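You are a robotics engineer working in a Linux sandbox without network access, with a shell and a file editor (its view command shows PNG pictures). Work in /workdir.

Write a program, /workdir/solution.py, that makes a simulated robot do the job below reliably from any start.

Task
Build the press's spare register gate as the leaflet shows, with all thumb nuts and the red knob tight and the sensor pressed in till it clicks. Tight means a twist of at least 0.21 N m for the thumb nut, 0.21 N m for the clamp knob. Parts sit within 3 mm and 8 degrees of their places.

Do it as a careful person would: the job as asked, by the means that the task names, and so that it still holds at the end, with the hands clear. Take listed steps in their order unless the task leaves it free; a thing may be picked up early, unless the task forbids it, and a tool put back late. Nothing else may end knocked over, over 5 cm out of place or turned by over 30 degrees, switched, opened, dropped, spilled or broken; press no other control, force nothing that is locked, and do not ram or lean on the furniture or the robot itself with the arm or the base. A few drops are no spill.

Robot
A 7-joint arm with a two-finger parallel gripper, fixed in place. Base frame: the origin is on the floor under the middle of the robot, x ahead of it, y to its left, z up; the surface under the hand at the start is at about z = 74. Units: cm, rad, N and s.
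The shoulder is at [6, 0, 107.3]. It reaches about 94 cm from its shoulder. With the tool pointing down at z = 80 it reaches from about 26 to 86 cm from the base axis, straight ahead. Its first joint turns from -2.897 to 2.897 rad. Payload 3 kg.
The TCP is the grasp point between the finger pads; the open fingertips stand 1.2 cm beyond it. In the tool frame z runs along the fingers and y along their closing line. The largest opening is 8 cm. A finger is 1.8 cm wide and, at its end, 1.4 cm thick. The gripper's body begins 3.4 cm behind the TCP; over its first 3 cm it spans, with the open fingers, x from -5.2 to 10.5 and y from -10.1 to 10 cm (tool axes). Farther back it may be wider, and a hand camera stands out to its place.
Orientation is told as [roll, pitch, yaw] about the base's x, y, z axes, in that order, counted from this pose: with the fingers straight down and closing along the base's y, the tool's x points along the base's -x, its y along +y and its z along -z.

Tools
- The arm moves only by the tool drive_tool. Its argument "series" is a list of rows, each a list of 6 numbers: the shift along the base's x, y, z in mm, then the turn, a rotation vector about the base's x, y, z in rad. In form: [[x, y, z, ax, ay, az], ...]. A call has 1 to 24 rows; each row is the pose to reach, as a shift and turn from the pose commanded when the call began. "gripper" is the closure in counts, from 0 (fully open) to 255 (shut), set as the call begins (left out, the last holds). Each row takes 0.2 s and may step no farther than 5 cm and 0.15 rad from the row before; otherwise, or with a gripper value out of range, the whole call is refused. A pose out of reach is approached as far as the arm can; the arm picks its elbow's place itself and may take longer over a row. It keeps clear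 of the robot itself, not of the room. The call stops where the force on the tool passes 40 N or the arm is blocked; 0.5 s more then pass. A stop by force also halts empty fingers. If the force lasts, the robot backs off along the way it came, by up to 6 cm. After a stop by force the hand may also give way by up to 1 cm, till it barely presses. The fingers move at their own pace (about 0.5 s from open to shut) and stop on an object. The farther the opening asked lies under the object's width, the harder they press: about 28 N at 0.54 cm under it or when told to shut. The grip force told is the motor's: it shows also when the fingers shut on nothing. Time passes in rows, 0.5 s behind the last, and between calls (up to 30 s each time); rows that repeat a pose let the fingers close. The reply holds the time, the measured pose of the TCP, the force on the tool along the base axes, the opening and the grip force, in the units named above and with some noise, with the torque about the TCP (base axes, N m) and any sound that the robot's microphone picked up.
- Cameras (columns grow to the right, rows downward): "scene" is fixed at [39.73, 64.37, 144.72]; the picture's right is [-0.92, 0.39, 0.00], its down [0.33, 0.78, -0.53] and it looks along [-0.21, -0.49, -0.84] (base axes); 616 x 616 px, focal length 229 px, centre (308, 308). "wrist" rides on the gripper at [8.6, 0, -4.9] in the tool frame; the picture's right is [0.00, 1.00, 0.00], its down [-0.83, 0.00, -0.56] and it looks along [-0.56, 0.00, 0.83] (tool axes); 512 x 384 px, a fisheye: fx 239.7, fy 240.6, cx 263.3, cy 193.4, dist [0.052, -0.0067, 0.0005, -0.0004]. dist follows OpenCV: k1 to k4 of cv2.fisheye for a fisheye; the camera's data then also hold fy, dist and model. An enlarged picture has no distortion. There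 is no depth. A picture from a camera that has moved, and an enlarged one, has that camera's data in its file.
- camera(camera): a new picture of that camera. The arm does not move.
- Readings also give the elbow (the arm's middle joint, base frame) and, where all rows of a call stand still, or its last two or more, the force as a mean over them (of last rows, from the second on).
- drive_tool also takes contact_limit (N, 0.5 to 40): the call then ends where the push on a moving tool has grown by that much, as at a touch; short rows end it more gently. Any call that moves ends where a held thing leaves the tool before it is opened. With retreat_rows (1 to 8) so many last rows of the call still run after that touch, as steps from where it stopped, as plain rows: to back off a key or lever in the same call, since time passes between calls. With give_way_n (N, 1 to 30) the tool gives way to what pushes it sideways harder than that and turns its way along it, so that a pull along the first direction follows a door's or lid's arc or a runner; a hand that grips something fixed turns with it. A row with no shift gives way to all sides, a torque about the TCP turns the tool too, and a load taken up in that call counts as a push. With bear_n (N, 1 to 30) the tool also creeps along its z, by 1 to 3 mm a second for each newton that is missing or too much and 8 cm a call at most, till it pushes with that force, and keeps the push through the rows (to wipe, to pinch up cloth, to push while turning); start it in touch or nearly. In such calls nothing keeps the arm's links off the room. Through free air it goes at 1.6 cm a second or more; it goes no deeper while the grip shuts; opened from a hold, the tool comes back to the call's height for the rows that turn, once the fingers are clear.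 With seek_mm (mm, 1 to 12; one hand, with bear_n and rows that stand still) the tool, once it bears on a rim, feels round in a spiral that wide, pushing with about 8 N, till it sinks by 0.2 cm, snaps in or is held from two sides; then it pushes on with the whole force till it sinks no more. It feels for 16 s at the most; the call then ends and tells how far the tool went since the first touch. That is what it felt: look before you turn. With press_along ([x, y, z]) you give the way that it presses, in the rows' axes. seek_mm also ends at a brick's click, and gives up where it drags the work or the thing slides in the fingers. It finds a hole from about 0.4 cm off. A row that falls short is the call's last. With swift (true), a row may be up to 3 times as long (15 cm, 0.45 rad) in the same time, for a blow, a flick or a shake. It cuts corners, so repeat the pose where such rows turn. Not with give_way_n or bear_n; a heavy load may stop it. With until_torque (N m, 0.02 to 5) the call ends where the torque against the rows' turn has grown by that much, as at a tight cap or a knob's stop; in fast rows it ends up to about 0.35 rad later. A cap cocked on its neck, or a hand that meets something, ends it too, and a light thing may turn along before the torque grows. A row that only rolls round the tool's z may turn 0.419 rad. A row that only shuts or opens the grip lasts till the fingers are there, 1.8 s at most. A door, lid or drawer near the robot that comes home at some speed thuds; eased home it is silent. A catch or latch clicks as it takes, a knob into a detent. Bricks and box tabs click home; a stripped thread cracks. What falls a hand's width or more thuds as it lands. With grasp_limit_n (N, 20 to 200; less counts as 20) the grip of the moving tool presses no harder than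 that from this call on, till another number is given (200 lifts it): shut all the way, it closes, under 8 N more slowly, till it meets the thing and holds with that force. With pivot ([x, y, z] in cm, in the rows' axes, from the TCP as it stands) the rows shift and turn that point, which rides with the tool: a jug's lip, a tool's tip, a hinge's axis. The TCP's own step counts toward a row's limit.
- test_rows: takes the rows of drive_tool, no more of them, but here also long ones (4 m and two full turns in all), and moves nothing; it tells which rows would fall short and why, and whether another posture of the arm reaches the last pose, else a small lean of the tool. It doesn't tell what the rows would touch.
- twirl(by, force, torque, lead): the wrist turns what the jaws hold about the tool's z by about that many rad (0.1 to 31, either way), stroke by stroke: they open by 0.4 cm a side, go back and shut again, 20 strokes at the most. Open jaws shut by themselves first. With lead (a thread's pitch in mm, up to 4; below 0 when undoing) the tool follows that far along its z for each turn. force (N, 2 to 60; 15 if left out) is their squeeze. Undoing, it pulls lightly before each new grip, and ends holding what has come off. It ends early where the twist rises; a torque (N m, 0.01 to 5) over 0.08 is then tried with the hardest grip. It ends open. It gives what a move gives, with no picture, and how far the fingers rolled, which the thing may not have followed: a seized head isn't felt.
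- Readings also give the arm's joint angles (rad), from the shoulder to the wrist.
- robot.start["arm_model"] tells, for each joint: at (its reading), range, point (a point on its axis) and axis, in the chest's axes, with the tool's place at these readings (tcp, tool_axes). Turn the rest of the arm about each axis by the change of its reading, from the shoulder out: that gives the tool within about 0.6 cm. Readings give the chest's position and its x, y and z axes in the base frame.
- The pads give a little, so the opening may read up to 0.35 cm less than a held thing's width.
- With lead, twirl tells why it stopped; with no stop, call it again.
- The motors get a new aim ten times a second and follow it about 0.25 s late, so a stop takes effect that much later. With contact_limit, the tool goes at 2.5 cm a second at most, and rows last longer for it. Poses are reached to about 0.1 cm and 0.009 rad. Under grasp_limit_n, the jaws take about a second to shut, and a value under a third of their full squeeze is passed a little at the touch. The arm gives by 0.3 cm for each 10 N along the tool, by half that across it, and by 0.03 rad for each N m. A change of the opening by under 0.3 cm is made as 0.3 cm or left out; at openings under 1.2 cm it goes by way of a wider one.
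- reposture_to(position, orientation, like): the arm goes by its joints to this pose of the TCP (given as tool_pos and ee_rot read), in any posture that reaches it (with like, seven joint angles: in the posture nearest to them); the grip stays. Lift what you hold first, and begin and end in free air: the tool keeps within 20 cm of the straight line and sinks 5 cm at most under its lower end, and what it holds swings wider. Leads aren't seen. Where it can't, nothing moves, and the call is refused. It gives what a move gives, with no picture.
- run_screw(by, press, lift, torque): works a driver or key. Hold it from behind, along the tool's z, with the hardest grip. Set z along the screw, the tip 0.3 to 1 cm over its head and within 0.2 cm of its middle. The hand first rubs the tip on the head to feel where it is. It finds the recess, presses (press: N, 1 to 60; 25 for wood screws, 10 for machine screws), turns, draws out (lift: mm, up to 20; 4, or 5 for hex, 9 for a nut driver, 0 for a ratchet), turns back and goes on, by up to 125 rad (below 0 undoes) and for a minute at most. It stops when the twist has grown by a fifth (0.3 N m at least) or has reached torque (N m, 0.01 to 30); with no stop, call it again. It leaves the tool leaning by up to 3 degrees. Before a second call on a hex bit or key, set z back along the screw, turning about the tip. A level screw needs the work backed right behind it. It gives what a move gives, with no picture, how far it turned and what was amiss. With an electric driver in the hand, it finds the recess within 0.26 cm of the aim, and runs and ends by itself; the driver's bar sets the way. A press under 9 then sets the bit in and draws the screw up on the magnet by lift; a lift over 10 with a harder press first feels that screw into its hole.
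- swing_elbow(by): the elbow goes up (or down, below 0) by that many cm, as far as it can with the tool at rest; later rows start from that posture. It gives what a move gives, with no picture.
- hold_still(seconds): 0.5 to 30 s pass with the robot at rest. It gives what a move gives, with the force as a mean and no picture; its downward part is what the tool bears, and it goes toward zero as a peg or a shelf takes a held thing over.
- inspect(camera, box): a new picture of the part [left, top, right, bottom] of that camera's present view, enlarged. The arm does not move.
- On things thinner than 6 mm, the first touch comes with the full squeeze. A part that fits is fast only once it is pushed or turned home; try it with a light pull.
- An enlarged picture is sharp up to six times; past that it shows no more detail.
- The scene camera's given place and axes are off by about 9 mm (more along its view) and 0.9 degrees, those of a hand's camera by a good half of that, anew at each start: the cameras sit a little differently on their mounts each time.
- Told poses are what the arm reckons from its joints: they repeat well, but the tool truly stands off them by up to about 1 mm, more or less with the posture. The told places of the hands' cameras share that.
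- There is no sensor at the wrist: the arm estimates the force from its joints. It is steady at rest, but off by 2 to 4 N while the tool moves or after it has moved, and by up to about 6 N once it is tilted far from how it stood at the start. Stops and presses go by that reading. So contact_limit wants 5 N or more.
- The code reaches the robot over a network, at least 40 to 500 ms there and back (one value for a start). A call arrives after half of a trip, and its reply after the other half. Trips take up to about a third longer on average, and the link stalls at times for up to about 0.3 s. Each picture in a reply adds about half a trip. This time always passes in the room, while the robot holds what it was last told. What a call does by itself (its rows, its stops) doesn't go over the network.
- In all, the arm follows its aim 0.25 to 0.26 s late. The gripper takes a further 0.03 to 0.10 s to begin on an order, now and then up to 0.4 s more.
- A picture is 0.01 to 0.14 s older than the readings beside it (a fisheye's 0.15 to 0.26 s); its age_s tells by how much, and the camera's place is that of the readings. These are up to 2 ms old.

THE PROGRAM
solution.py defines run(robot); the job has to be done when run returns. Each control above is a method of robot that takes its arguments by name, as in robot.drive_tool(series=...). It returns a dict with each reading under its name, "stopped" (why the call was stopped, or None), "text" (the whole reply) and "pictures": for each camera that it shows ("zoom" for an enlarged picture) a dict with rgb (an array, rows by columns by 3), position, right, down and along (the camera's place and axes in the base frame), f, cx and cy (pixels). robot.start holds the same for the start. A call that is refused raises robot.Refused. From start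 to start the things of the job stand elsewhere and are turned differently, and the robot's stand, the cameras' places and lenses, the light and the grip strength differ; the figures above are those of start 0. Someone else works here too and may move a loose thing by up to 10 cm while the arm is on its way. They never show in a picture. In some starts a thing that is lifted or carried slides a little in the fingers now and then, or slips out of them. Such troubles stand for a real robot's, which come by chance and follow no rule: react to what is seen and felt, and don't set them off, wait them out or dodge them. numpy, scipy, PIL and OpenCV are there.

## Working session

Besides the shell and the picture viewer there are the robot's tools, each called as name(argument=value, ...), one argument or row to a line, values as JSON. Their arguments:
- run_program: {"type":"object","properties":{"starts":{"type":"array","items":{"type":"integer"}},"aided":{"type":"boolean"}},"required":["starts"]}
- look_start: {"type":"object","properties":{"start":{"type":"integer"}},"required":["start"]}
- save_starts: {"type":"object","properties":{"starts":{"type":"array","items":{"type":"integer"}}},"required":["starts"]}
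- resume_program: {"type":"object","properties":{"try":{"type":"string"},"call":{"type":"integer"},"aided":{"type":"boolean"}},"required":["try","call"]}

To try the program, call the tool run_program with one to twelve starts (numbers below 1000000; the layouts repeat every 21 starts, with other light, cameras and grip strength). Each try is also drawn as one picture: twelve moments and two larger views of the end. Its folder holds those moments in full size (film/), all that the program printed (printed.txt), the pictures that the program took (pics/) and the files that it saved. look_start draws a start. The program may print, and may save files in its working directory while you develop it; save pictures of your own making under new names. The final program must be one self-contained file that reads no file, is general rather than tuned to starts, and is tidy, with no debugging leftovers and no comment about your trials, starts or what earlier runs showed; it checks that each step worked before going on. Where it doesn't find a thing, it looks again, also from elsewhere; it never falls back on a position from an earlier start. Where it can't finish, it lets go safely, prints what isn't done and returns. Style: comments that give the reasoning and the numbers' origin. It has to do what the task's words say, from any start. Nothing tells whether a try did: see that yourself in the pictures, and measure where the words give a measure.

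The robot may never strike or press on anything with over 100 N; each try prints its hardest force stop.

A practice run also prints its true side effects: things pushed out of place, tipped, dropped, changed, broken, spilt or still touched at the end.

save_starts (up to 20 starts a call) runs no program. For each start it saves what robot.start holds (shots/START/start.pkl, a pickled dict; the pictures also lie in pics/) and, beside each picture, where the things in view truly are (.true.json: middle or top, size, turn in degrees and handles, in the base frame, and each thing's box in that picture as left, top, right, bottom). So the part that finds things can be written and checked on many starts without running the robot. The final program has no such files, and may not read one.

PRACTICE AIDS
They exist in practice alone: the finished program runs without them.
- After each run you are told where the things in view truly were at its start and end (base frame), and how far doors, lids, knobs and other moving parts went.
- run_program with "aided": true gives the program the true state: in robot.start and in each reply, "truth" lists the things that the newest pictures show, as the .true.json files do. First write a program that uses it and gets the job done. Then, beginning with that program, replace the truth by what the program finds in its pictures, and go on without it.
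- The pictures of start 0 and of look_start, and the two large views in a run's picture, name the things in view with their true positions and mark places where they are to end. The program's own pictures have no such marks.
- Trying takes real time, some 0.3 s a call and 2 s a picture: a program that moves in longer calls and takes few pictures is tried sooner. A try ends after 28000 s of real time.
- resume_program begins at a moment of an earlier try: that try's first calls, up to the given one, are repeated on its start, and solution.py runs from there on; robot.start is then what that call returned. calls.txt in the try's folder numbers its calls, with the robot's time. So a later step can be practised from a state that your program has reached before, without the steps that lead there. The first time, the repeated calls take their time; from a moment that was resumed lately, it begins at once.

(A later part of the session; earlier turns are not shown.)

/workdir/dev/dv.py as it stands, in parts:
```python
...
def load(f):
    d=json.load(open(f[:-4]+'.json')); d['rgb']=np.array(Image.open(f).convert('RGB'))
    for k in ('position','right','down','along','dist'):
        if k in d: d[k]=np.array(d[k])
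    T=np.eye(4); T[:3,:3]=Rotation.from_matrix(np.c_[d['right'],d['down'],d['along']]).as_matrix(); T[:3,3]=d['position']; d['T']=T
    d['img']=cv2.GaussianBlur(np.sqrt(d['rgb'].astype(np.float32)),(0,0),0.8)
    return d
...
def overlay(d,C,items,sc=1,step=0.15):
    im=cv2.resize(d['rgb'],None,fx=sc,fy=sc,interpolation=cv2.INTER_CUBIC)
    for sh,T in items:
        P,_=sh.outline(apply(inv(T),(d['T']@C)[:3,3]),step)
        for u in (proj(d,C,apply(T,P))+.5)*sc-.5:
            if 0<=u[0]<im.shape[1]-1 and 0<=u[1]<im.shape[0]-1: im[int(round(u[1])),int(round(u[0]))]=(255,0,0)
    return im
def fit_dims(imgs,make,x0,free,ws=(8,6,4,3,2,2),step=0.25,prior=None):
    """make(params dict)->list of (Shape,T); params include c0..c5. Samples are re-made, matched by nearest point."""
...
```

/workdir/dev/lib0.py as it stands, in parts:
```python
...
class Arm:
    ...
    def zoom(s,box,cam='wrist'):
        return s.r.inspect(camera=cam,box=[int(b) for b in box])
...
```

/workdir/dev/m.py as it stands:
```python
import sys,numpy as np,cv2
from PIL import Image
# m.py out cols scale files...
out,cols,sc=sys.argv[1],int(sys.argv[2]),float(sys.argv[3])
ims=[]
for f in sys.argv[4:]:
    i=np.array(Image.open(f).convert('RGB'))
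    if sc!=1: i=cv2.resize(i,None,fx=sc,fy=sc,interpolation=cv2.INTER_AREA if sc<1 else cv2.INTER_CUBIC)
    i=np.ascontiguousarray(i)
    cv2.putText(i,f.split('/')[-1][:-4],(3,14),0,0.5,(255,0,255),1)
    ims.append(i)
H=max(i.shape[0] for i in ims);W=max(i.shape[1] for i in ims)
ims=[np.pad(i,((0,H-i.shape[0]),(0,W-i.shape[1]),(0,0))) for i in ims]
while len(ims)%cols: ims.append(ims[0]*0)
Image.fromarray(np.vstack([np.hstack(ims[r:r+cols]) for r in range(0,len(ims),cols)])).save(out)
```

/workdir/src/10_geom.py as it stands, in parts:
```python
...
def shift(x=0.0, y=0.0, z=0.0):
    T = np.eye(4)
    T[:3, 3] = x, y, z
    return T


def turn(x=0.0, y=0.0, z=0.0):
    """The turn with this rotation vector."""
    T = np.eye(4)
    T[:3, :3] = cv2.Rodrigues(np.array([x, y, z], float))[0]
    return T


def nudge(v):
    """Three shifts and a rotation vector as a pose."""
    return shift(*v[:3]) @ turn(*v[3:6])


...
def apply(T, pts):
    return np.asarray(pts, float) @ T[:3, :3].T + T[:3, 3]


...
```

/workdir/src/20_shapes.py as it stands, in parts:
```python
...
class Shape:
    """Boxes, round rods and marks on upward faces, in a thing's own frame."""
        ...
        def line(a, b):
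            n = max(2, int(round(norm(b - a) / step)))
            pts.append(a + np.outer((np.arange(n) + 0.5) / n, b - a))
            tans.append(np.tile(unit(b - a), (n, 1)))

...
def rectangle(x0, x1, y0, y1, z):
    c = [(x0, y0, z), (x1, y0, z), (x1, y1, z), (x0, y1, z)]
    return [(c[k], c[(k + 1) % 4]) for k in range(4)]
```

View /workdir/view/a.png

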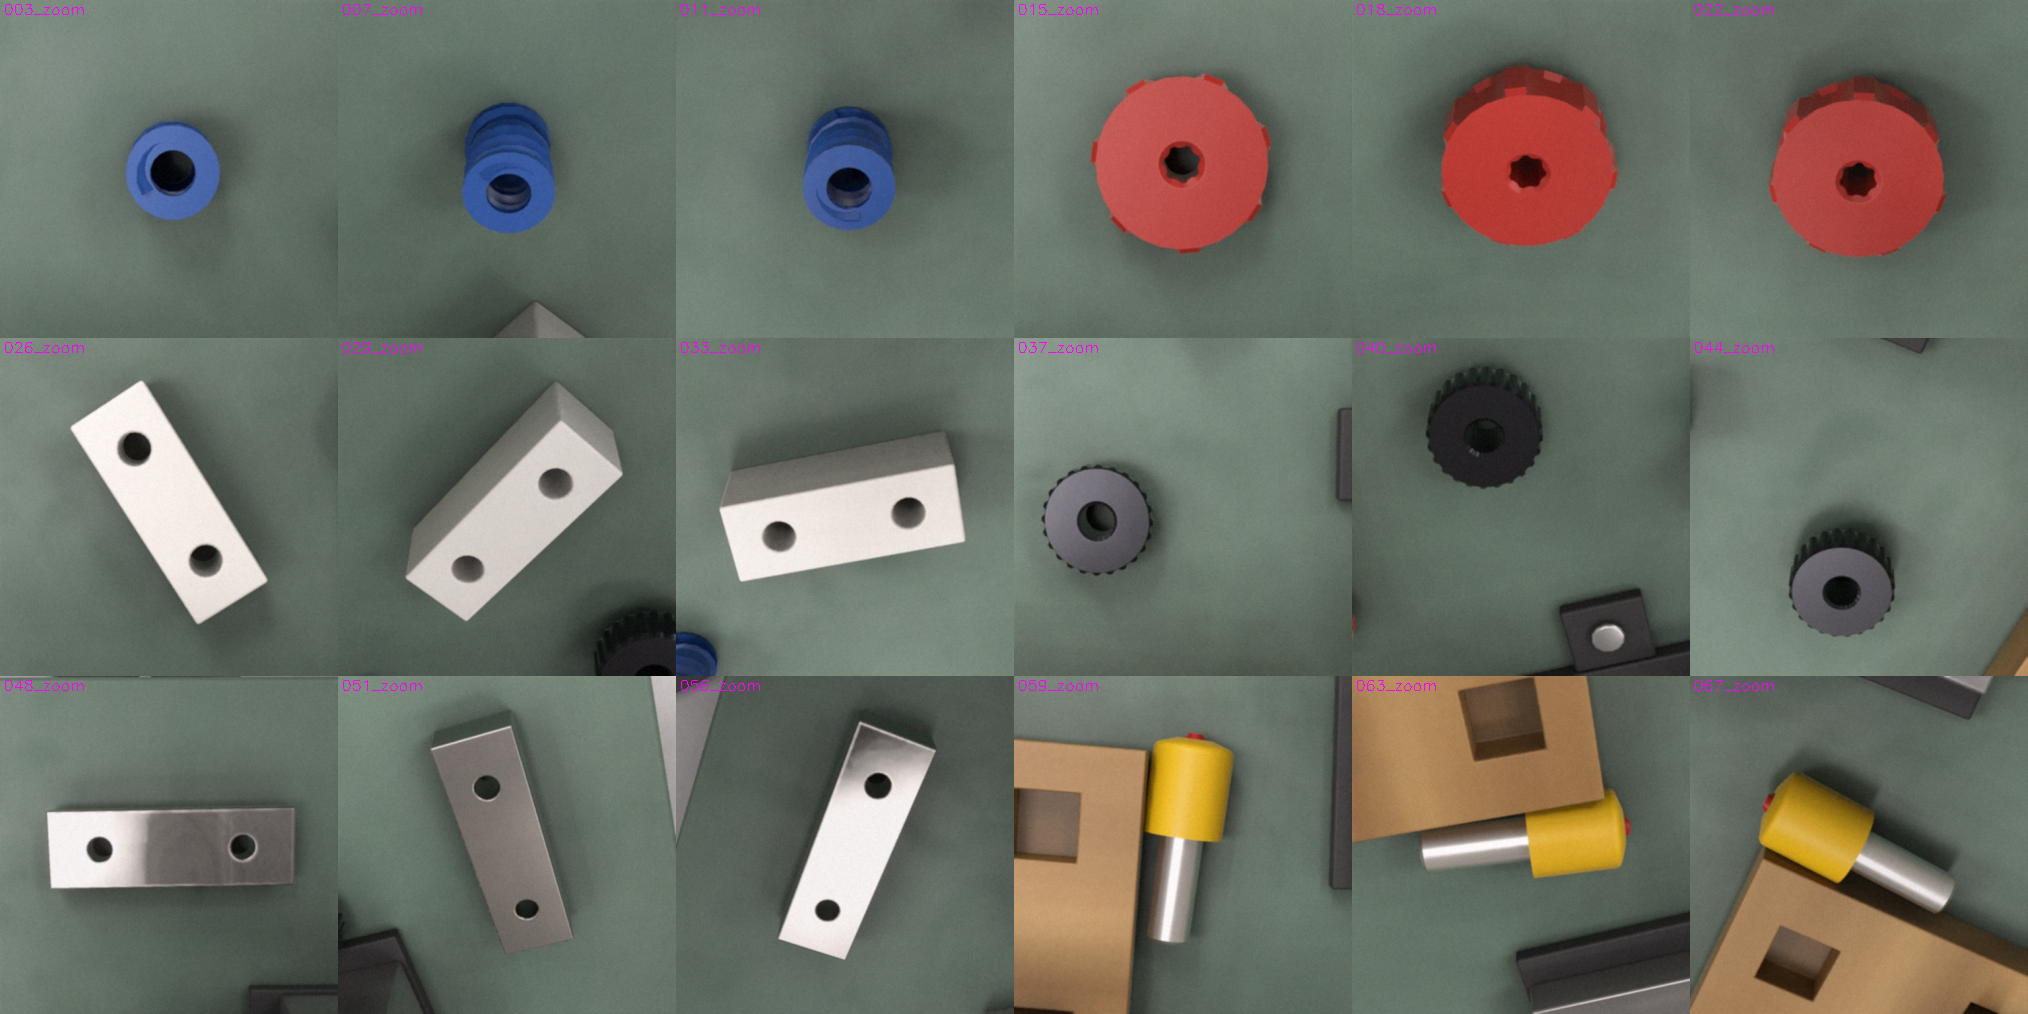

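View /workdir/view/b.png

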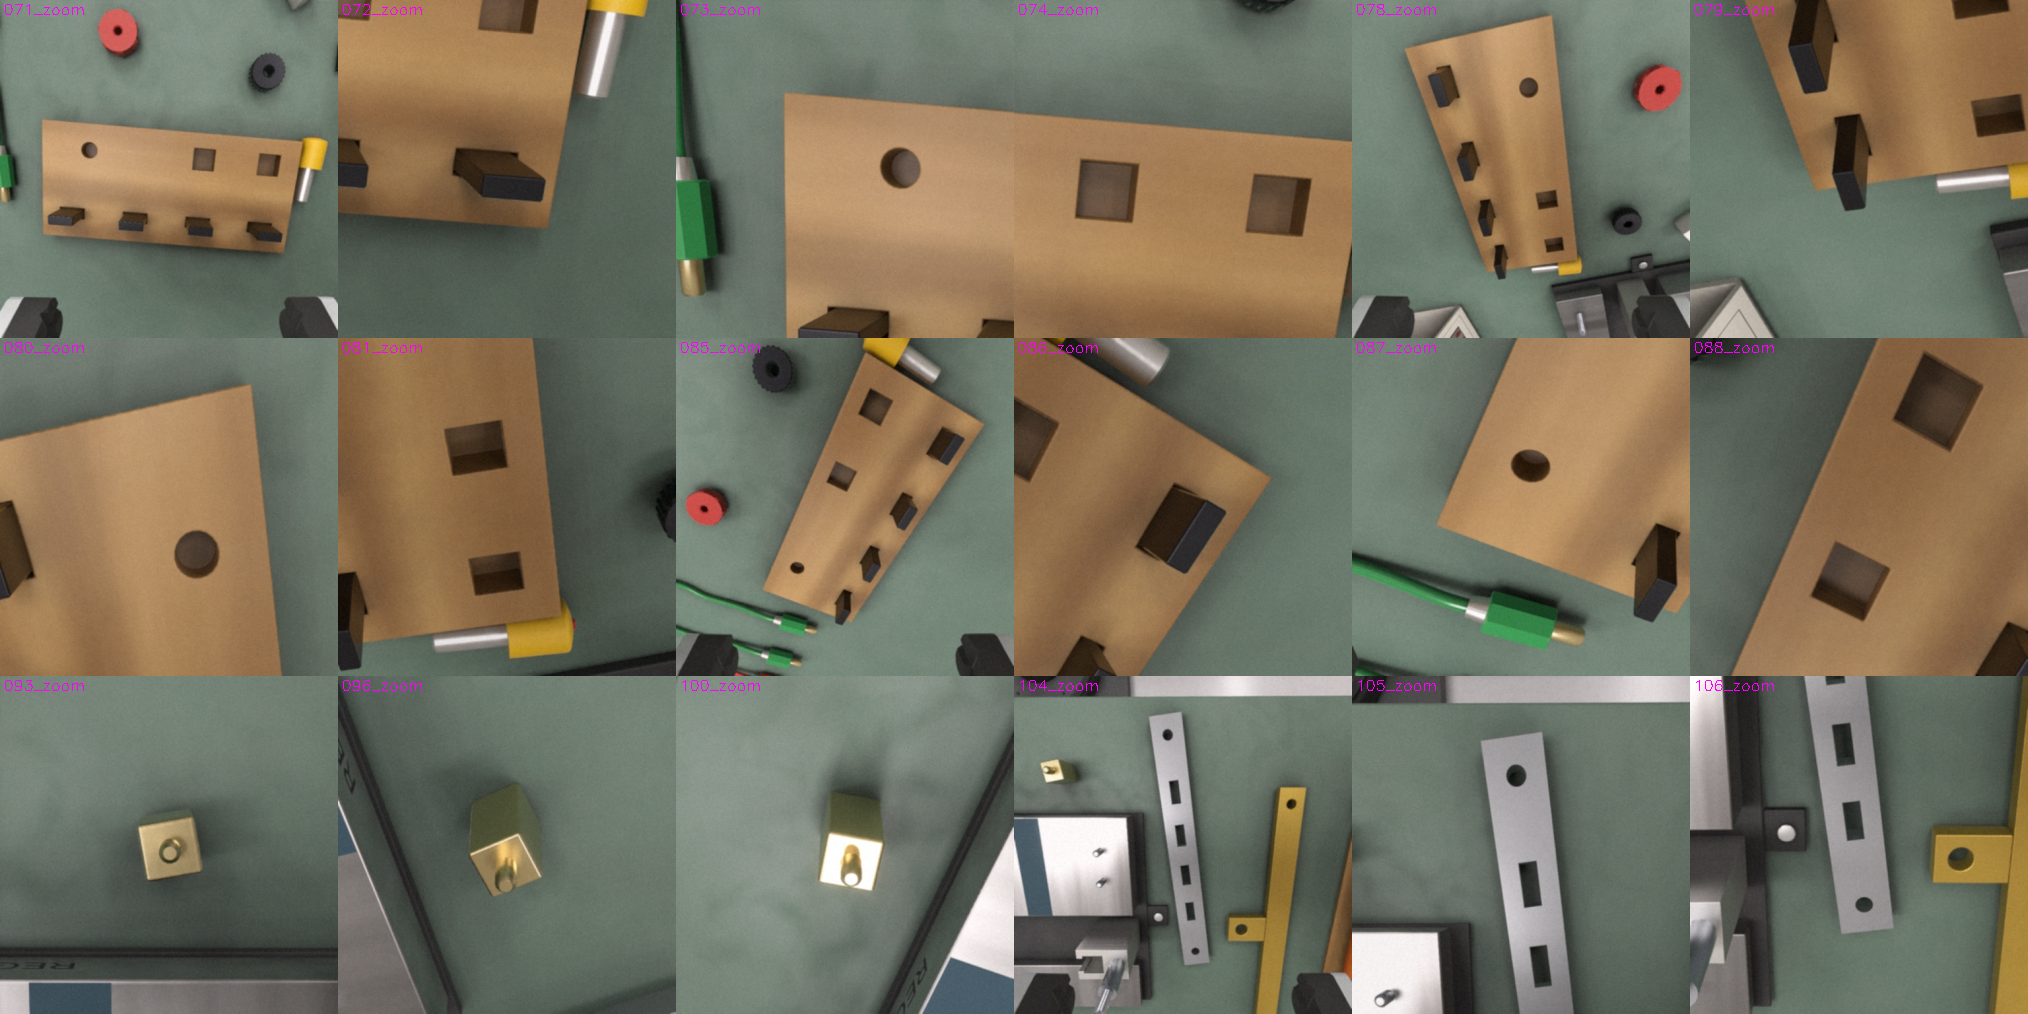

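```bash
cd /workdir; F=(runs/007_start16/pics/*zoom.png); W=(runs/007_start16/pics/1*wrist.png); python3 dev/m.py view/a.png 4 0.9 ${F[54]} ${F[55]} ${F[56]} ${F[57]} ${F[58]} ${F[59]} ${F[60]} ${F[62]} ${F[63]} ${F[66]} ${F[67]} ${F[68]}; cat ${F[63]%.png}.json
```

```text
{"position": [31.26, 40.07, 109.92], "right": [0.0001, 1.0, -0.0034], "down": [0.8283, 0.0019, 0.5604], "along": [0.5604, -0.0028, -0.8283], "f": 326.6, "cx": 251.7, "cy": 92.7, "age_s": 0.188}
```

View /workdir/view/a.png

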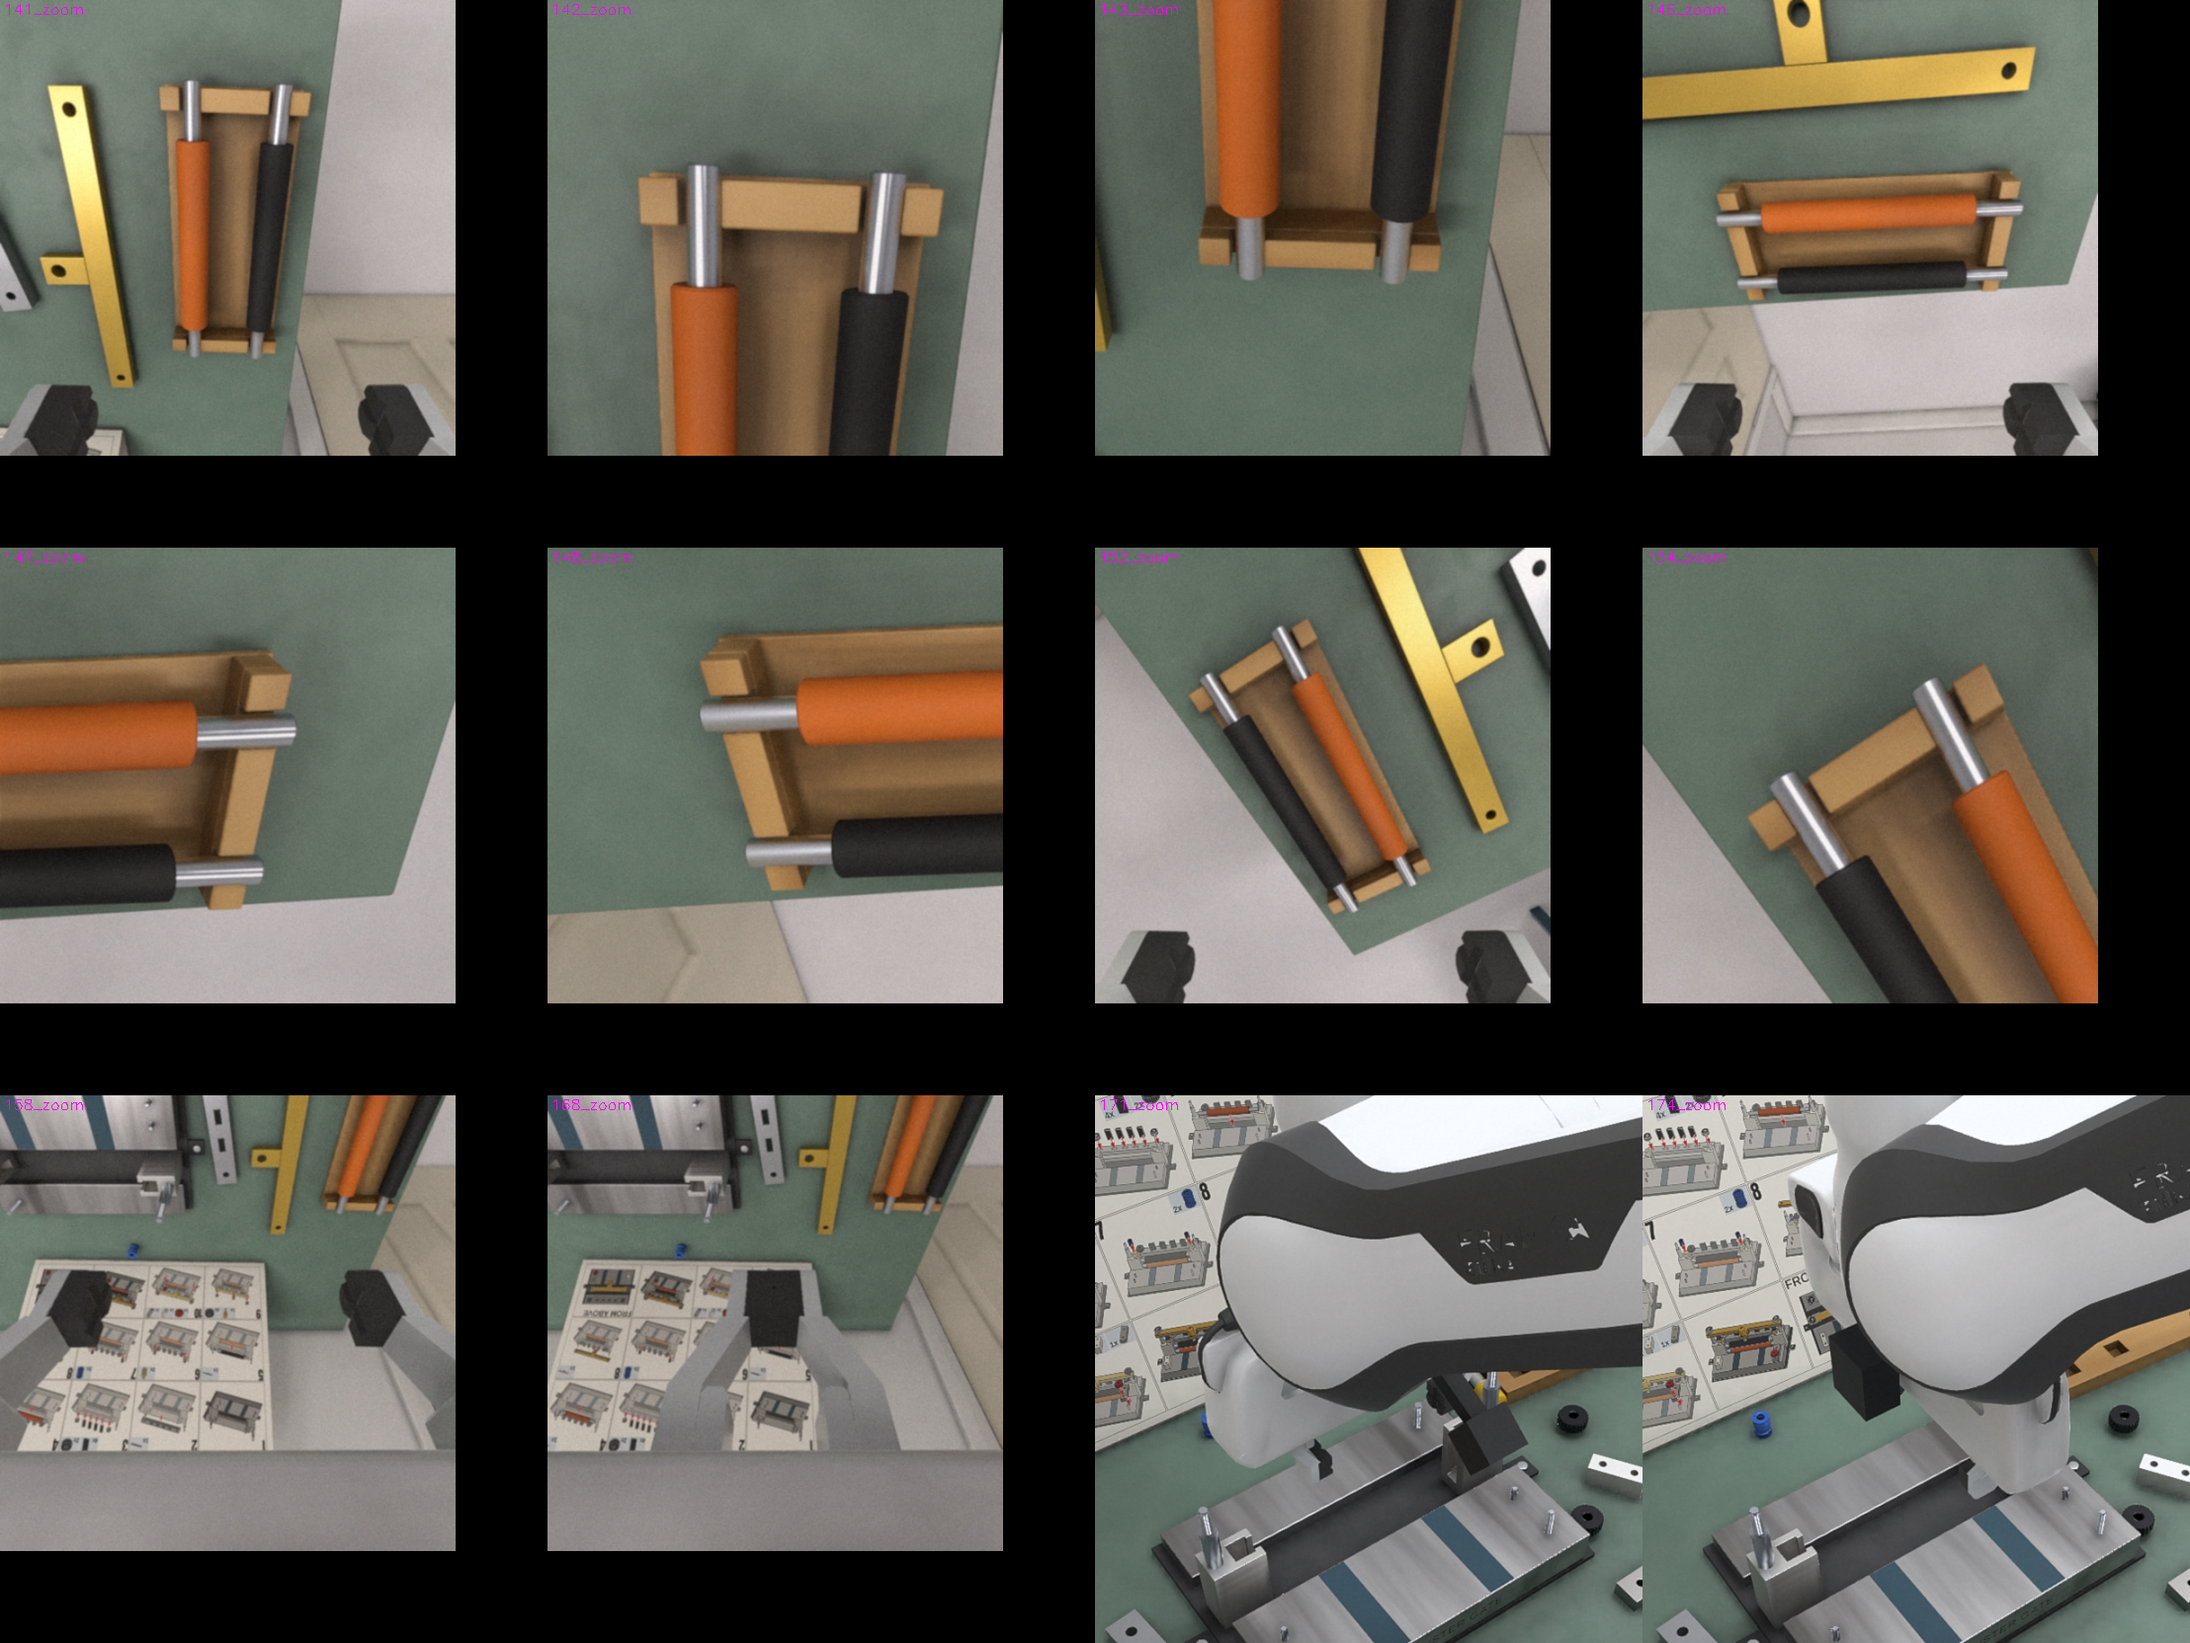

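```bash
cd /workdir/dev; cat > t4.py <<'E'
from dv import *
fs=sorted(glob.glob('../runs/007_start16/pics/*zoom.png')); log=json.load(open('../runs/007_start16/log.json'))
b=json.load(open('base1.json')); cal={k:b[k] for k in b if k[0]=='c' and k[1:].isdigit()}
C=nudge([cal['c%d'%i] for i in range(6)])
G=lambda x:type('o',(),x)
P=lambda g:shift(g.x,g.y,g.z)@turn(0,0,g.a)
D=np.pi/180
M={}
M['spring']=(dict(x=42.7,y=-7.7,z=74,a=0,r=.8,h=2,ri=.4),lambda g:[(Shape(rods=[(0,0,g.r,0,g.h)],rings=[(0,0,g.h,g.ri)]),P(g))],'az')
M['knob']=(dict(x=49.4,y=-15.5,z=74,a=0,r=1.5,h=1.6,ri=.4),lambda g:[(Shape(rods=[(0,0,g.r,0,g.h)],rings=[(0,0,g.h,g.ri)]),P(g))],'az')
M['nut']=(dict(x=52.3,y=-3.4,z=74,a=0,r=1.25,h=1.5,ri=.45),lambda g:[(Shape(rods=[(0,0,g.r,0,g.h)],rings=[(0,0,g.h,g.ri)]),P(g))],'az')
M['pad']=(dict(x=44.8,y=-1.8,z=74,a=33*D,L=2.5,W=.9,h=2.2,ri=.36,h0=-1.4,h1=1.4),lambda g:[(Shape([(-g.L,g.L,-g.W,g.W,0,g.h)],rings=[(k,0,g.h,g.ri) for k in (g.h0,g.h1)]),P(g))],'z')
M['guide']=(dict(x=35,y=2.4,z=74,a=91*D,L=3.8,W=1.2,h=1.4,r0=.38,r1=.38,h0=-2.2,h1=2.2),lambda g:[(Shape([(-g.L,g.L,-g.W,g.W,0,g.h)],rings=[(g.h0,0,g.h,g.r0),(g.h1,0,g.h,g.r1)]),P(g))],'z')
M['block']=(dict(x=36.2,y=27.9,z=74,a=100*D,W=.85,h=3.3,r=.3,h2=4.5),lambda g:[(Shape([(-g.W,g.W,-g.W,g.W,0,g.h)],rods=[(0,0,g.r,g.h,g.h2)]),P(g))],'z')
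M['bar']=(dict(x=43.9,y=38.9,z=74,a=7*D,L=12.4,W=1.4,h=1.4,hx=10.8,r=.42,s0=2,s1=6,sl=1.1,sw=.48),lambda g:[(Shape([(-g.L,g.L,-g.W,g.W,0,g.h)],rings=[(k*g.hx,0,g.h,g.r) for k in (-1,1)],lines=[l for s in (-g.s1,-g.s0,g.s0,g.s1) for l in rectangle(s-g.sl,s+g.sl,-g.sw,g.sw,g.h)]),P(g))],'z')
M['bridge']=(dict(x=52.1,y=49,z=74,a=0,L=14.6,W=1.2,h=1.2,hx=13.1,r=.42,tw=1.3,tl=5.2,sy=3.8,sr=.65),lambda g:[(Shape([(-g.L,g.L,-g.W,g.W,0,g.h),(-g.tw,g.tw,-g.tl,-g.W,0,g.h)],rings=[(k*g.hx,0,g.h,g.r) for k in (-1,1)]+[(0,-g.sy,g.h,g.sr)]),P(g))],'z')
M['sensor']=(dict(x=60.4,y=.8,z=75.1,a=-4*D,R=1.1,r=.6,z0=-2.8,z1=.2,z2=2.6,t=0),lambda g:[(Shape(rods=[(0,0,g.r,g.z0,g.z1),(0,0,g.R,g.z1,g.z2)]),P(g)@turn(0,-np.pi/2+g.t,0))],['z0'])
M['roller']=(dict(x=48.9,y=57.7,z=76.6,a=-2*D,R=1.2,r=.6,L=11.65,l=7.8,d=6,R2=1.2,l2=7.8,r2=.6,L2=11.65,e=0),lambda g:[(Shape(rods=[(0,0,g.r,-g.L,-g.l),(0,0,g.R,-g.l,g.l),(0,0,g.r,g.l,g.L)]),P(g)@turn(0,np.pi/2,0)),(Shape(rods=[(0,0,g.r2,-g.L2,-g.l2),(0,0,g.R2,-g.l2,g.l2),(0,0,g.r2,g.l2,g.L2)]),P(g)@shift(g.e,g.d,0)@turn(0,np.pi/2,0))],[])
M['rack']=(dict(x=64.8,y=-11.75,z=74,a=85*D,L=10.8,y0=-1.8,y1=8,h=2.2,p=5.6,fl=1,fw=.4,fh=4.6,hx=-7,hy=6,hr=.7,q0=2.8,q1=8.4,qw=.95),lambda g:[(Shape([(-g.L,g.L,g.y0,g.y1,0,g.h)]+[(k*g.p-g.fl,k*g.p+g.fl,-g.fw,g.fw,g.h,g.fh) for k in (-1.5,-.5,.5,1.5)],rings=[(g.hx,g.hy,g.h,g.hr)],lines=[l for q in (g.q0,g.q1) for l in rectangle(q-g.qw,q+g.qw,g.hy-g.qw,g.hy+g.qw,g.h)]),P(g))],'z')
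out=[]
for n in sys.argv[1:]:
    x,mk,fix=M[n]; x=dict(x,**cal); imgs=[load(f) for f,l in zip(fs,log) if l==n]
    make=lambda x:mk(G(x))
    free=[k for k in x if k not in cal and k not in list(fix)]
    x=fit_dims(imgs,make,x,[k for k in 'xya' if k in free],ws=(25,15),step=.1)
    x=fit_dims(imgs,make,x,free,ws=(25,20,14,10,6,4,3),step=.1)
    print(n,{k:round(float(x[k]),3) for k in free})
    out+=[overlay(imgs[i],C,make(x),step=.06) for i in ((0,1) if len(imgs)==3 else (0,len(imgs)//3+1))]
while len(out)%4: out.append(out[0]*0)
Image.fromarray(np.vstack([np.hstack(out[i:i+4]) for i in range(0,len(out),4)])).save('../view/a.png')
E
python3 t4.py spring knob nut pad guide block | grep '{'; cp ../view/a.png ../view/b.png;  python3 t4.py bar bridge sensor roller rack | grep '{'
```

```text
spring {'x': 42.521, 'y': -7.717, 'r': 0.806, 'h': 1.867, 'ri': 0.39}
knob {'x': 49.157, 'y': -15.581, 'r': 1.51, 'h': 1.502, 'ri': 0.289}
nut {'x': 52.14, 'y': -3.438, 'r': 1.305, 'h': 1.572, 'ri': 0.498}
pad {'x': 44.581, 'y': -1.83, 'a': 0.578, 'L': 2.475, 'W': 0.905, 'h': 2.042, 'ri': 0.349, 'h0': -1.445, 'h1': 1.371}
guide {'x': 34.853, 'y': 2.447, 'a': 1.593, 'L': 3.767, 'W': 1.176, 'h': 1.343, 'r0': 0.381, 'r1': 0.38, 'h0': -2.204, 'h1': 2.196}
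block {'x': 36.064, 'y': 27.934, 'a': 1.738, 'W': 0.781, 'h': 3.269, 'r': 0.211, 'h2': 4.51}
bar {'x': 43.738, 'y': 38.918, 'a': 0.131, 'L': 12.417, 'W': 1.416, 'h': 1.373, 'hx': 10.812, 'r': 0.438, 's0': 2.001, 's1': 6.006, 'sl': 1.027, 'sw': 0.428}
bridge {'x': 51.968, 'y': 49.04, 'a': -0.002, 'L': 14.612, 'W': 1.198, 'h': 1.151, 'hx': 13.125, 'r': 0.458, 'tw': 1.356, 'tl': 5.163, 'sy': 3.81, 'sr': 0.676}
sensor {'x': 60.133, 'y': 0.717, 'z': 75.041, 'a': -0.132, 'R': 1.109, 'r': 0.602, 'z1': 0.105, 'z2': 2.656, 't': -0.007}
roller {'x': 48.753, 'y': 57.735, 'z': 76.587, 'a': -0.026, 'R': 1.186, 'r': 0.59, 'L': 11.585, 'l': 7.964, 'd': 6.01, 'R2': 1.179, 'l2': 7.952, 'r2': 0.594, 'L2': 11.583, 'e': 0.001}
rack {'x': 64.578, 'y': -11.773, 'a': 1.494, 'L': 10.995, 'y0': -2.2, 'y1': 7.806, 'h': 1.759, 'p': 5.612, 'fl': 0.951, 'fw': 0.369, 'fh': 4.547, 'hx': -7.02, 'hy': 5.604, 'hr': 0.669, 'q0': 2.796, 'q1': 8.395, 'qw': 0.934}
```

View /workdir/view/a.png

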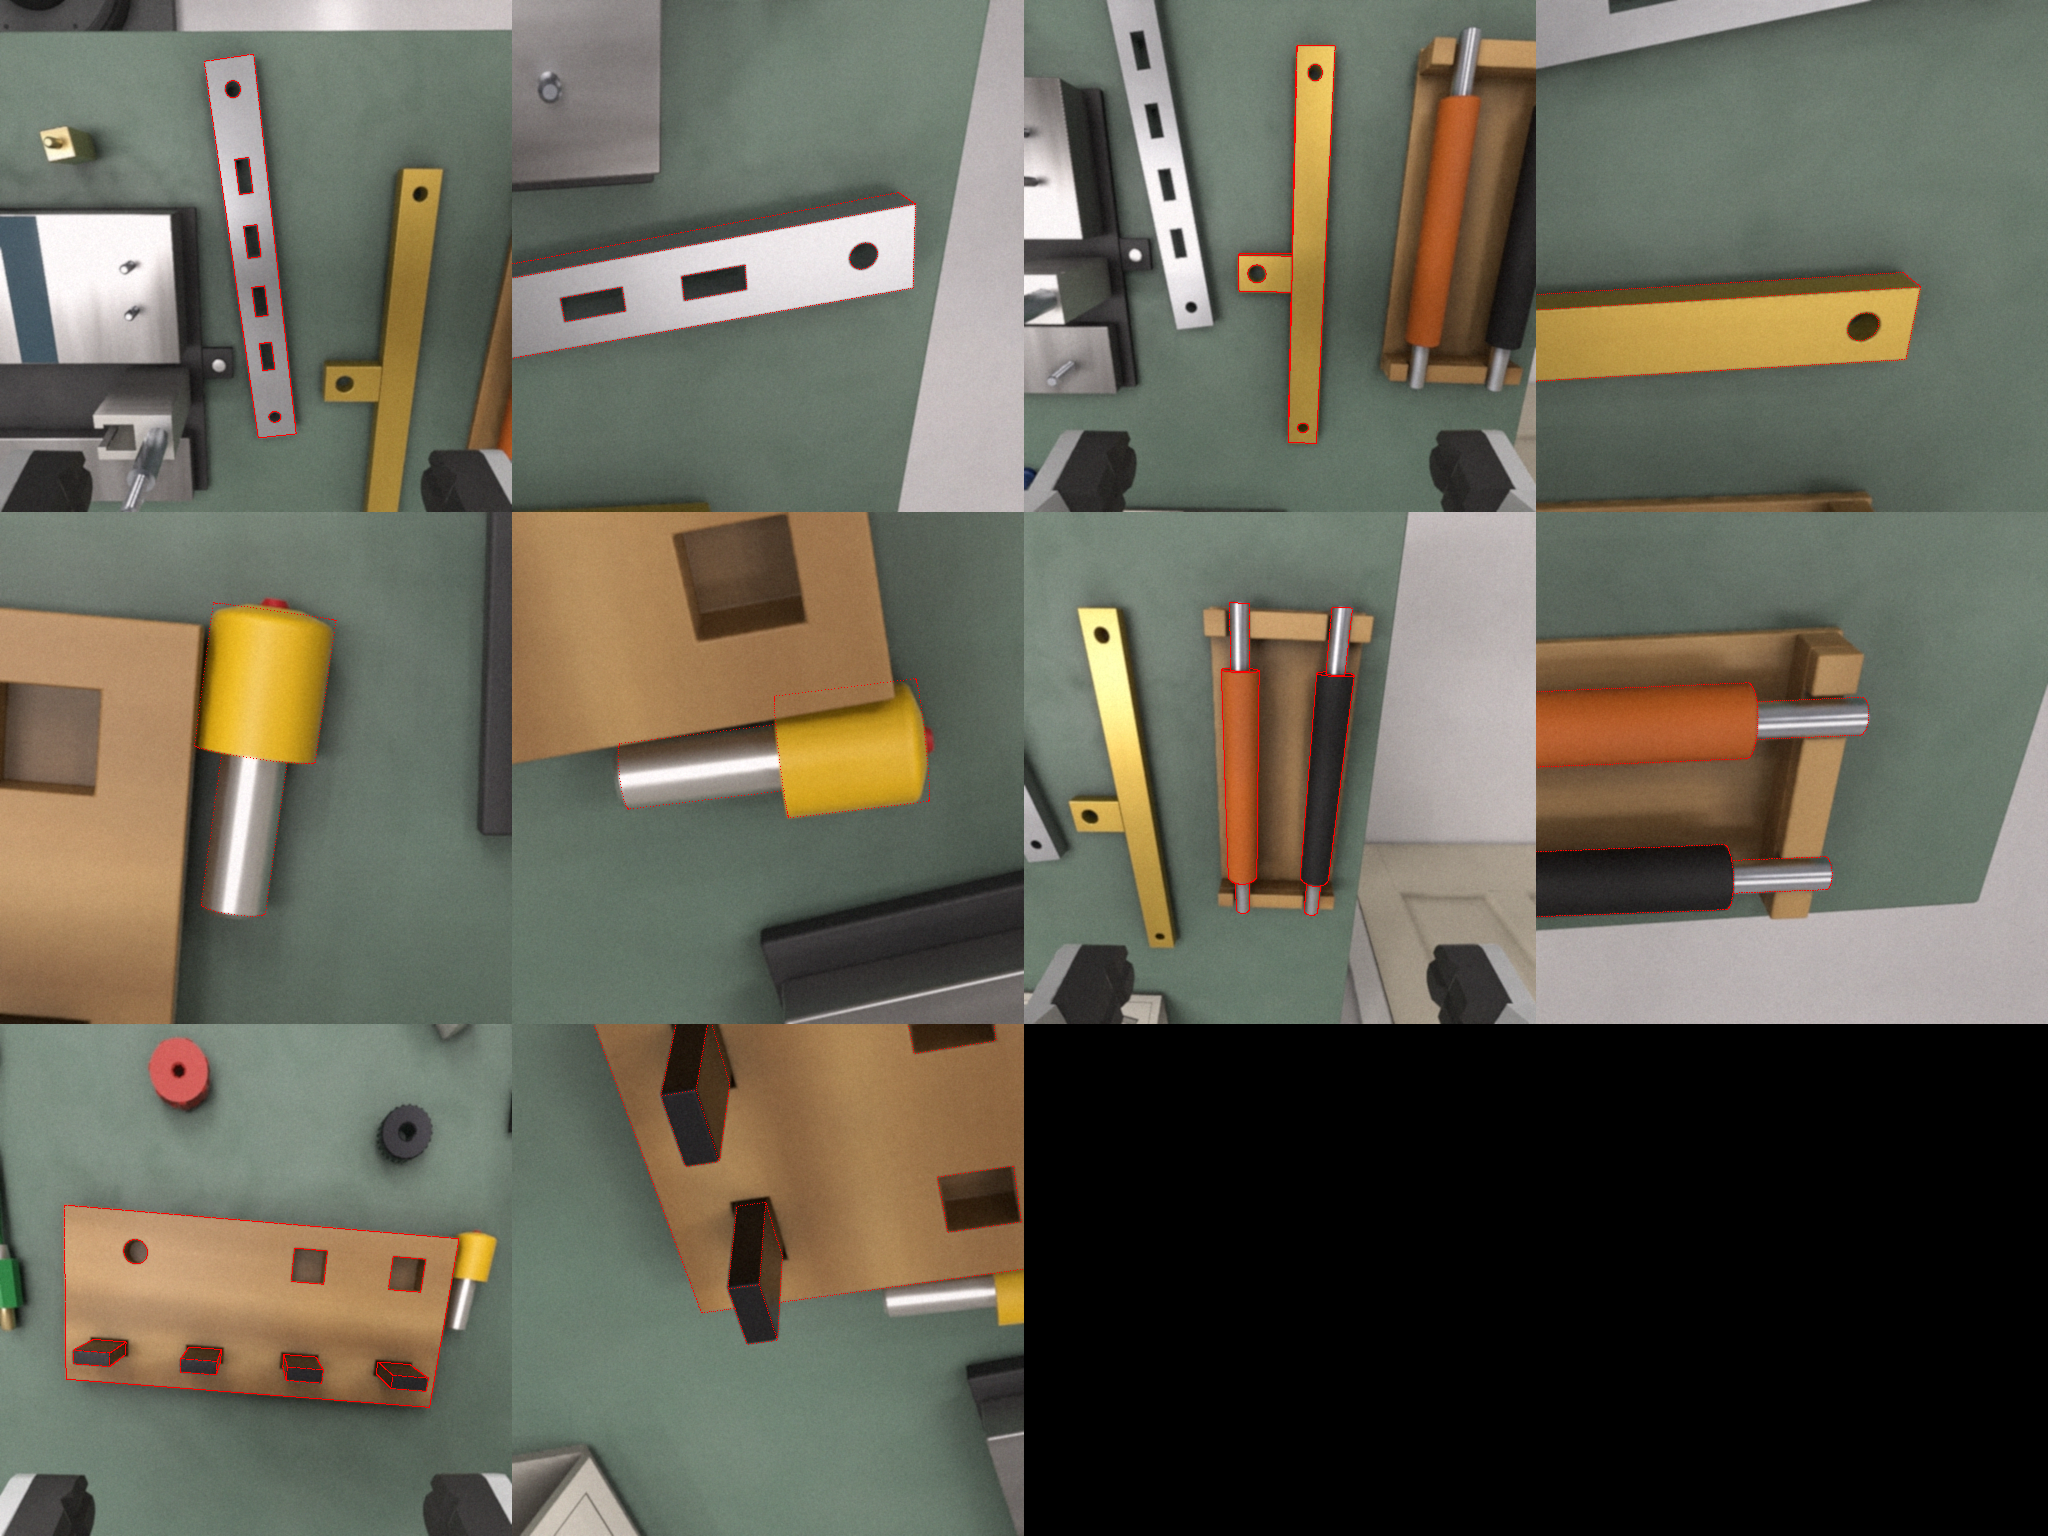

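```bash
cd /workdir
cat > src/30_vision.py <<'E'


# ---------------------------------------------------------------- pictures
class Picture:
    """A picture with its camera.  `mount` is the error of the told camera pose, in its own axes."""

    def __init__(self, data, mount):
        self.rgb = data["rgb"]
        self.height, self.width = self.rgb.shape[:2]
        self.told = shift(*data["position"])
        self.told[:3, :3] = Rotation.from_matrix(np.c_[data["right"], data["down"], data["along"]]).as_matrix()
        self.f = np.array([data["f"], data.get("fy", data["f"])])
        self.centre = np.array([data["cx"], data["cy"]]) - 0.5
        self.dist = data["dist"] if data.get("model") == "fisheye" else None
        self.set_mount(mount)
        # The root evens out the grain between light and dark areas.
        self.soft = cv2.GaussianBlur(np.sqrt(self.rgb.astype(np.float32)), (0, 0), 0.8)

    def set_mount(self, mount):
        self.pose = self.told @ mount
        self.eye = self.pose[:3, 3]

    def project(self, pts, pose=None):
        q = apply(inv(self.pose if pose is None else pose), pts)
        if self.dist is None:
            return q[..., :2] / np.maximum(q[..., 2:], 1e-3) * self.f + self.centre
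        return fisheye(q, self.dist) * self.f + self.centre

    def inside(self, px, margin=0):
        ok = ((px >= margin) & (px <= np.array([self.width, self.height]) - 1 - margin)).all(-1)
        if self.dist is not None:
            ok &= norm(px - self.centre, axis=-1) < LENS_RADIUS
        return ok

    def sample(self, image, px):
        px = px.astype(np.float32)
        return cv2.remap(image, px[..., 0], px[..., 1], cv2.INTER_LINEAR, borderMode=cv2.BORDER_REPLICATE)

    def scale(self, point):
        """Pixels per cm at that point."""
        return self.f[0] / norm(point - self.eye)


def fisheye(q, k):
    r = np.maximum(np.hypot(q[..., 0], q[..., 1]), 1e-9)
    a = np.arctan2(r, q[..., 2])
    return q[..., :2] * (a * (1 + k[0] * a ** 2 + k[1] * a ** 4 + k[2] * a ** 6 + k[3] * a ** 8) / r)[..., None]


def tones(soft):
    """Log brightness, blueness and greenness: light and colour cast only add constants to these."""
    r, g, b = np.moveaxis(2 * np.log(soft + 0.7), -1, 0)
    return np.stack([(r + g + b) / 3, b - r, g - (r + b) / 2], -1)
E
cat > dev/t5.py <<'E'
from dv import *
import pickle,time
LENS_RADIUS=262
exec(open('/workdir/src/30_vision.py').read())
BENCH=74
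def find_base(pic):
    cell=0.4
    xs=np.arange(-40,100,cell); ys=np.arange(-90,100,cell)
    P=np.stack(np.broadcast_arrays(xs[None,:],ys[:,None],BENCH+3.6),-1)
    px=pic.project(P); ok=pic.inside(px)
    top=tones(pic.sample(pic.soft,px))[...,1:]
    top=np.where(ok[...,None],top,np.median(top[ok],0)).astype(np.float32)
    res=[]
    k=np.arange(-40,41)*cell
    for yaw in np.radians(np.arange(0,360,5)):
        u=k[None,:]*np.cos(yaw)+k[:,None]*np.sin(yaw)-7.8; v=np.abs(-k[None,:]*np.sin(yaw)+k[:,None]*np.cos(yaw))
        m=((u>-12.3)&(u<2)&(v<12)&((u<-3.3)|(v<8))).astype(np.float32)
        belt=((u<-3.1)&(v>3.8)&(v<6.2))*m
        w=(belt/belt.sum()-(m-belt)/(m-belt).sum()).astype(np.float32)
        m/=m.sum()
        b=top[...,0]
        con=cv2.filter2D(b,-1,w)
        var=sum(cv2.filter2D(c*c,-1,m)-cv2.filter2D(c,-1,m)**2 for c in (top[...,0],top[...,1]))
        p=belt.sum()/(m>0).sum()
        s=con*np.sqrt(p*(1-p))/np.sqrt(np.maximum(var,0)+0.03**2)
        i,j=np.unravel_index(s.argmax(),s.shape)
        res.append((s[i,j],xs[j]+7.8*np.cos(yaw),ys[i]+7.8*np.sin(yaw),np.degrees(yaw)))
    return sorted(res)[::-1]
for s in range(20):
    d=pickle.load(open(f'../shots/{s}/start.pkl','rb'))
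    t=time.time()
    print(s,*[np.round(find_base(Picture(d['pictures'][c],np.eye(4)))[:2],2).tolist() for c in ('wrist',)],round(time.time()-t,1))
E
cd dev; python3 t5.py
```

```text
0 [[0.89, 37.52, 51.92, 45.0], [0.85, 37.01, 52.78, 50.0]] 2.3
1 [[0.59, 26.72, 47.12, 45.0], [0.59, 16.08, 36.48, 225.0]] 2.3
2 [[0.91, 57.8, 24.8, 0.0], [0.86, 57.77, 24.12, 355.0]] 2.3
3 [[0.62, 33.52, 48.32, 45.0], [0.61, 22.48, 37.28, 225.0]] 2.3
4 [[0.9, 40.32, 54.72, 45.0], [0.86, 40.78, 54.21, 40.0]] 2.3
5 [[0.84, 63.0, 25.2, 0.0], [0.82, 47.4, 25.2, 180.0]] 2.3
6 [[0.89, 58.32, -23.12, 315.0], [0.87, 57.81, -23.58, 310.0]] 2.2
7 [[0.88, 26.72, 48.32, 45.0], [0.83, 27.18, 47.81, 40.0]] 2.3
8 [[0.62, 25.68, 33.28, 225.0], [0.61, 36.72, 44.32, 45.0]] 2.3
9 [[0.86, 30.32, 44.32, 45.0], [0.79, 29.81, 44.78, 50.0]] 2.2
10 [[0.64, 37.52, 43.52, 45.0], [0.62, 26.48, 32.48, 225.0]] 2.2
11 [[0.88, 30.72, 51.52, 45.0], [0.85, 31.58, 51.01, 40.0]] 2.2
12 [[0.89, 37.52, 44.72, 45.0], [0.85, 26.48, 33.68, 225.0]] 2.2
13 [[0.9, 52.2, 25.2, 0.0], [0.84, 52.17, 25.88, 5.0]] 2.3
14 [[0.81, 19.28, 33.28, 225.0], [0.79, 29.92, 43.92, 45.0]] 2.2
15 [[0.89, 52.6, 19.6, 0.0], [0.84, 52.57, 18.92, 355.0]] 2.2
16 [[0.87, 52.2, 19.6, 0.0], [0.83, 52.17, 20.28, 5.0]] 2.2
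17 [[0.88, 26.32, 53.92, 45.0], [0.84, 26.78, 53.41, 40.0]] 2.3
18 [[0.91, 53.0, 24.0, 0.0], [0.86, 52.97, 23.32, 355.0]] 2.4
19 [[0.79, 19.68, 40.08, 225.0], [0.76, 30.72, 50.72, 45.0]] 2.3
```

```bash
cd /workdir/dev; cat > bases.py <<'E'
BASES={0:(37.5,51.9,45),1:(26.7,47.1,45),2:(57.8,24.8,0),3:(33.5,48.3,45),4:(40.3,54.7,45),5:(63,25.2,0),6:(58.3,-23.1,-45),7:(26.7,48.3,45),8:(36.7,44.3,45),9:(30.3,44.3,45),10:(37.5,43.5,45),11:(30.7,51.5,45),12:(37.5,44.7,45),13:(52.2,25.2,0),14:(29.9,43.9,45),15:(52.6,19.6,0),16:(52.2,19.6,0),17:(26.3,53.9,45),18:(53,24,0),19:(30.7,50.7,45)}
E
cat > t6.py <<'E'
from dv import *
from bases import BASES
im=np.full((1000,1400,3),255,np.uint8)
col={'bearing block':(180,150,0),'pinch spring':(0,0,255),'clamp knob':(255,0,0),'sheet sensor':(255,160,0),'thumb nut':(0,0,0),'side guide':(120,120,120),'jogger pad':(0,180,180),'stop finger':(90,50,0),'head stop bar':(160,160,200),'bridge bar':(220,220,0),'drive roller':(255,100,0),'pinch roller':(50,50,50)}
px=lambda p:(int(700-p[1]*10),int(500-p[0]*10))
for s,(x,y,a) in BASES.items():
    B=inv(shift(x,y,74)@turn(0,0,np.radians(a)));T={}
    for cam in ['scene','wrist']:
        for t in json.load(open(f'../shots/{s}/pics/000_{cam}.true.json'))['things']: T[(t['name'],tuple(t['centre']))]=t
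    cv2.circle(im,px(apply(B,[6,0,0])*[.9,1,1]),4,(0,160,0),1)
    for t in T.values():
        p=apply(B,t['centre']); c=col[t['name']]; r=np.hypot(t['centre'][0]-6,t['centre'][1])
        if t['size'][0]>20:
            d=np.radians(t['yaw']-a); v=np.array([np.cos(d),np.sin(d),0])*t['size'][0]/2
            cv2.line(im,px(p-v),px(p+v),c,1)
        else:
            cv2.circle(im,px(p),9,c,2); cv2.putText(im,str(s),(px(p)[0]+9,px(p)[1]),0,.4,c,1)
        if (t['foot_top_z'][0]>74.05 and t['name'] not in('stop finger','drive roller','pinch roller')) or (t['tilt'] and t['name'] not in ('sheet sensor','drive roller','pinch roller')) or (t['name']=='sheet sensor' and t['tilt']!=91): print(s,t['name'],p.round(1),t['tilt'])
        if r>79.5: print('far',s,t['name'],round(r,1))
cv2.rectangle(im,px((-12.5,-15)),px((9.1,15)),(0,0,0),1)
Image.fromarray(im).save('../view/a.png')
E
python3 t6.py
```

```text
far 0 pinch roller 83.5
far 0 bearing block 85.1
far 0 sheet sensor 79.9
far 2 pinch roller 80.0
far 4 drive roller 79.7
far 4 pinch roller 83.6
far 5 pinch roller 83.4
5 bearing block [1.7 0.4 2.8] 0
far 6 pinch roller 81.5
far 7 pinch roller 81.3
9 bearing block [-0.5  1.3  2.8] 0
far 12 bearing block 83.7
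far 13 drive roller 79.9
far 13 pinch roller 84.7
14 bearing block [-1.5  2.8  2.8] 0
14 bearing block [-1.5 -8.1  2.8] 0
far 17 pinch roller 83.3
far 18 pinch roller 82.0
19 bearing block [ 2.4 -8.3  2.8] 0
```

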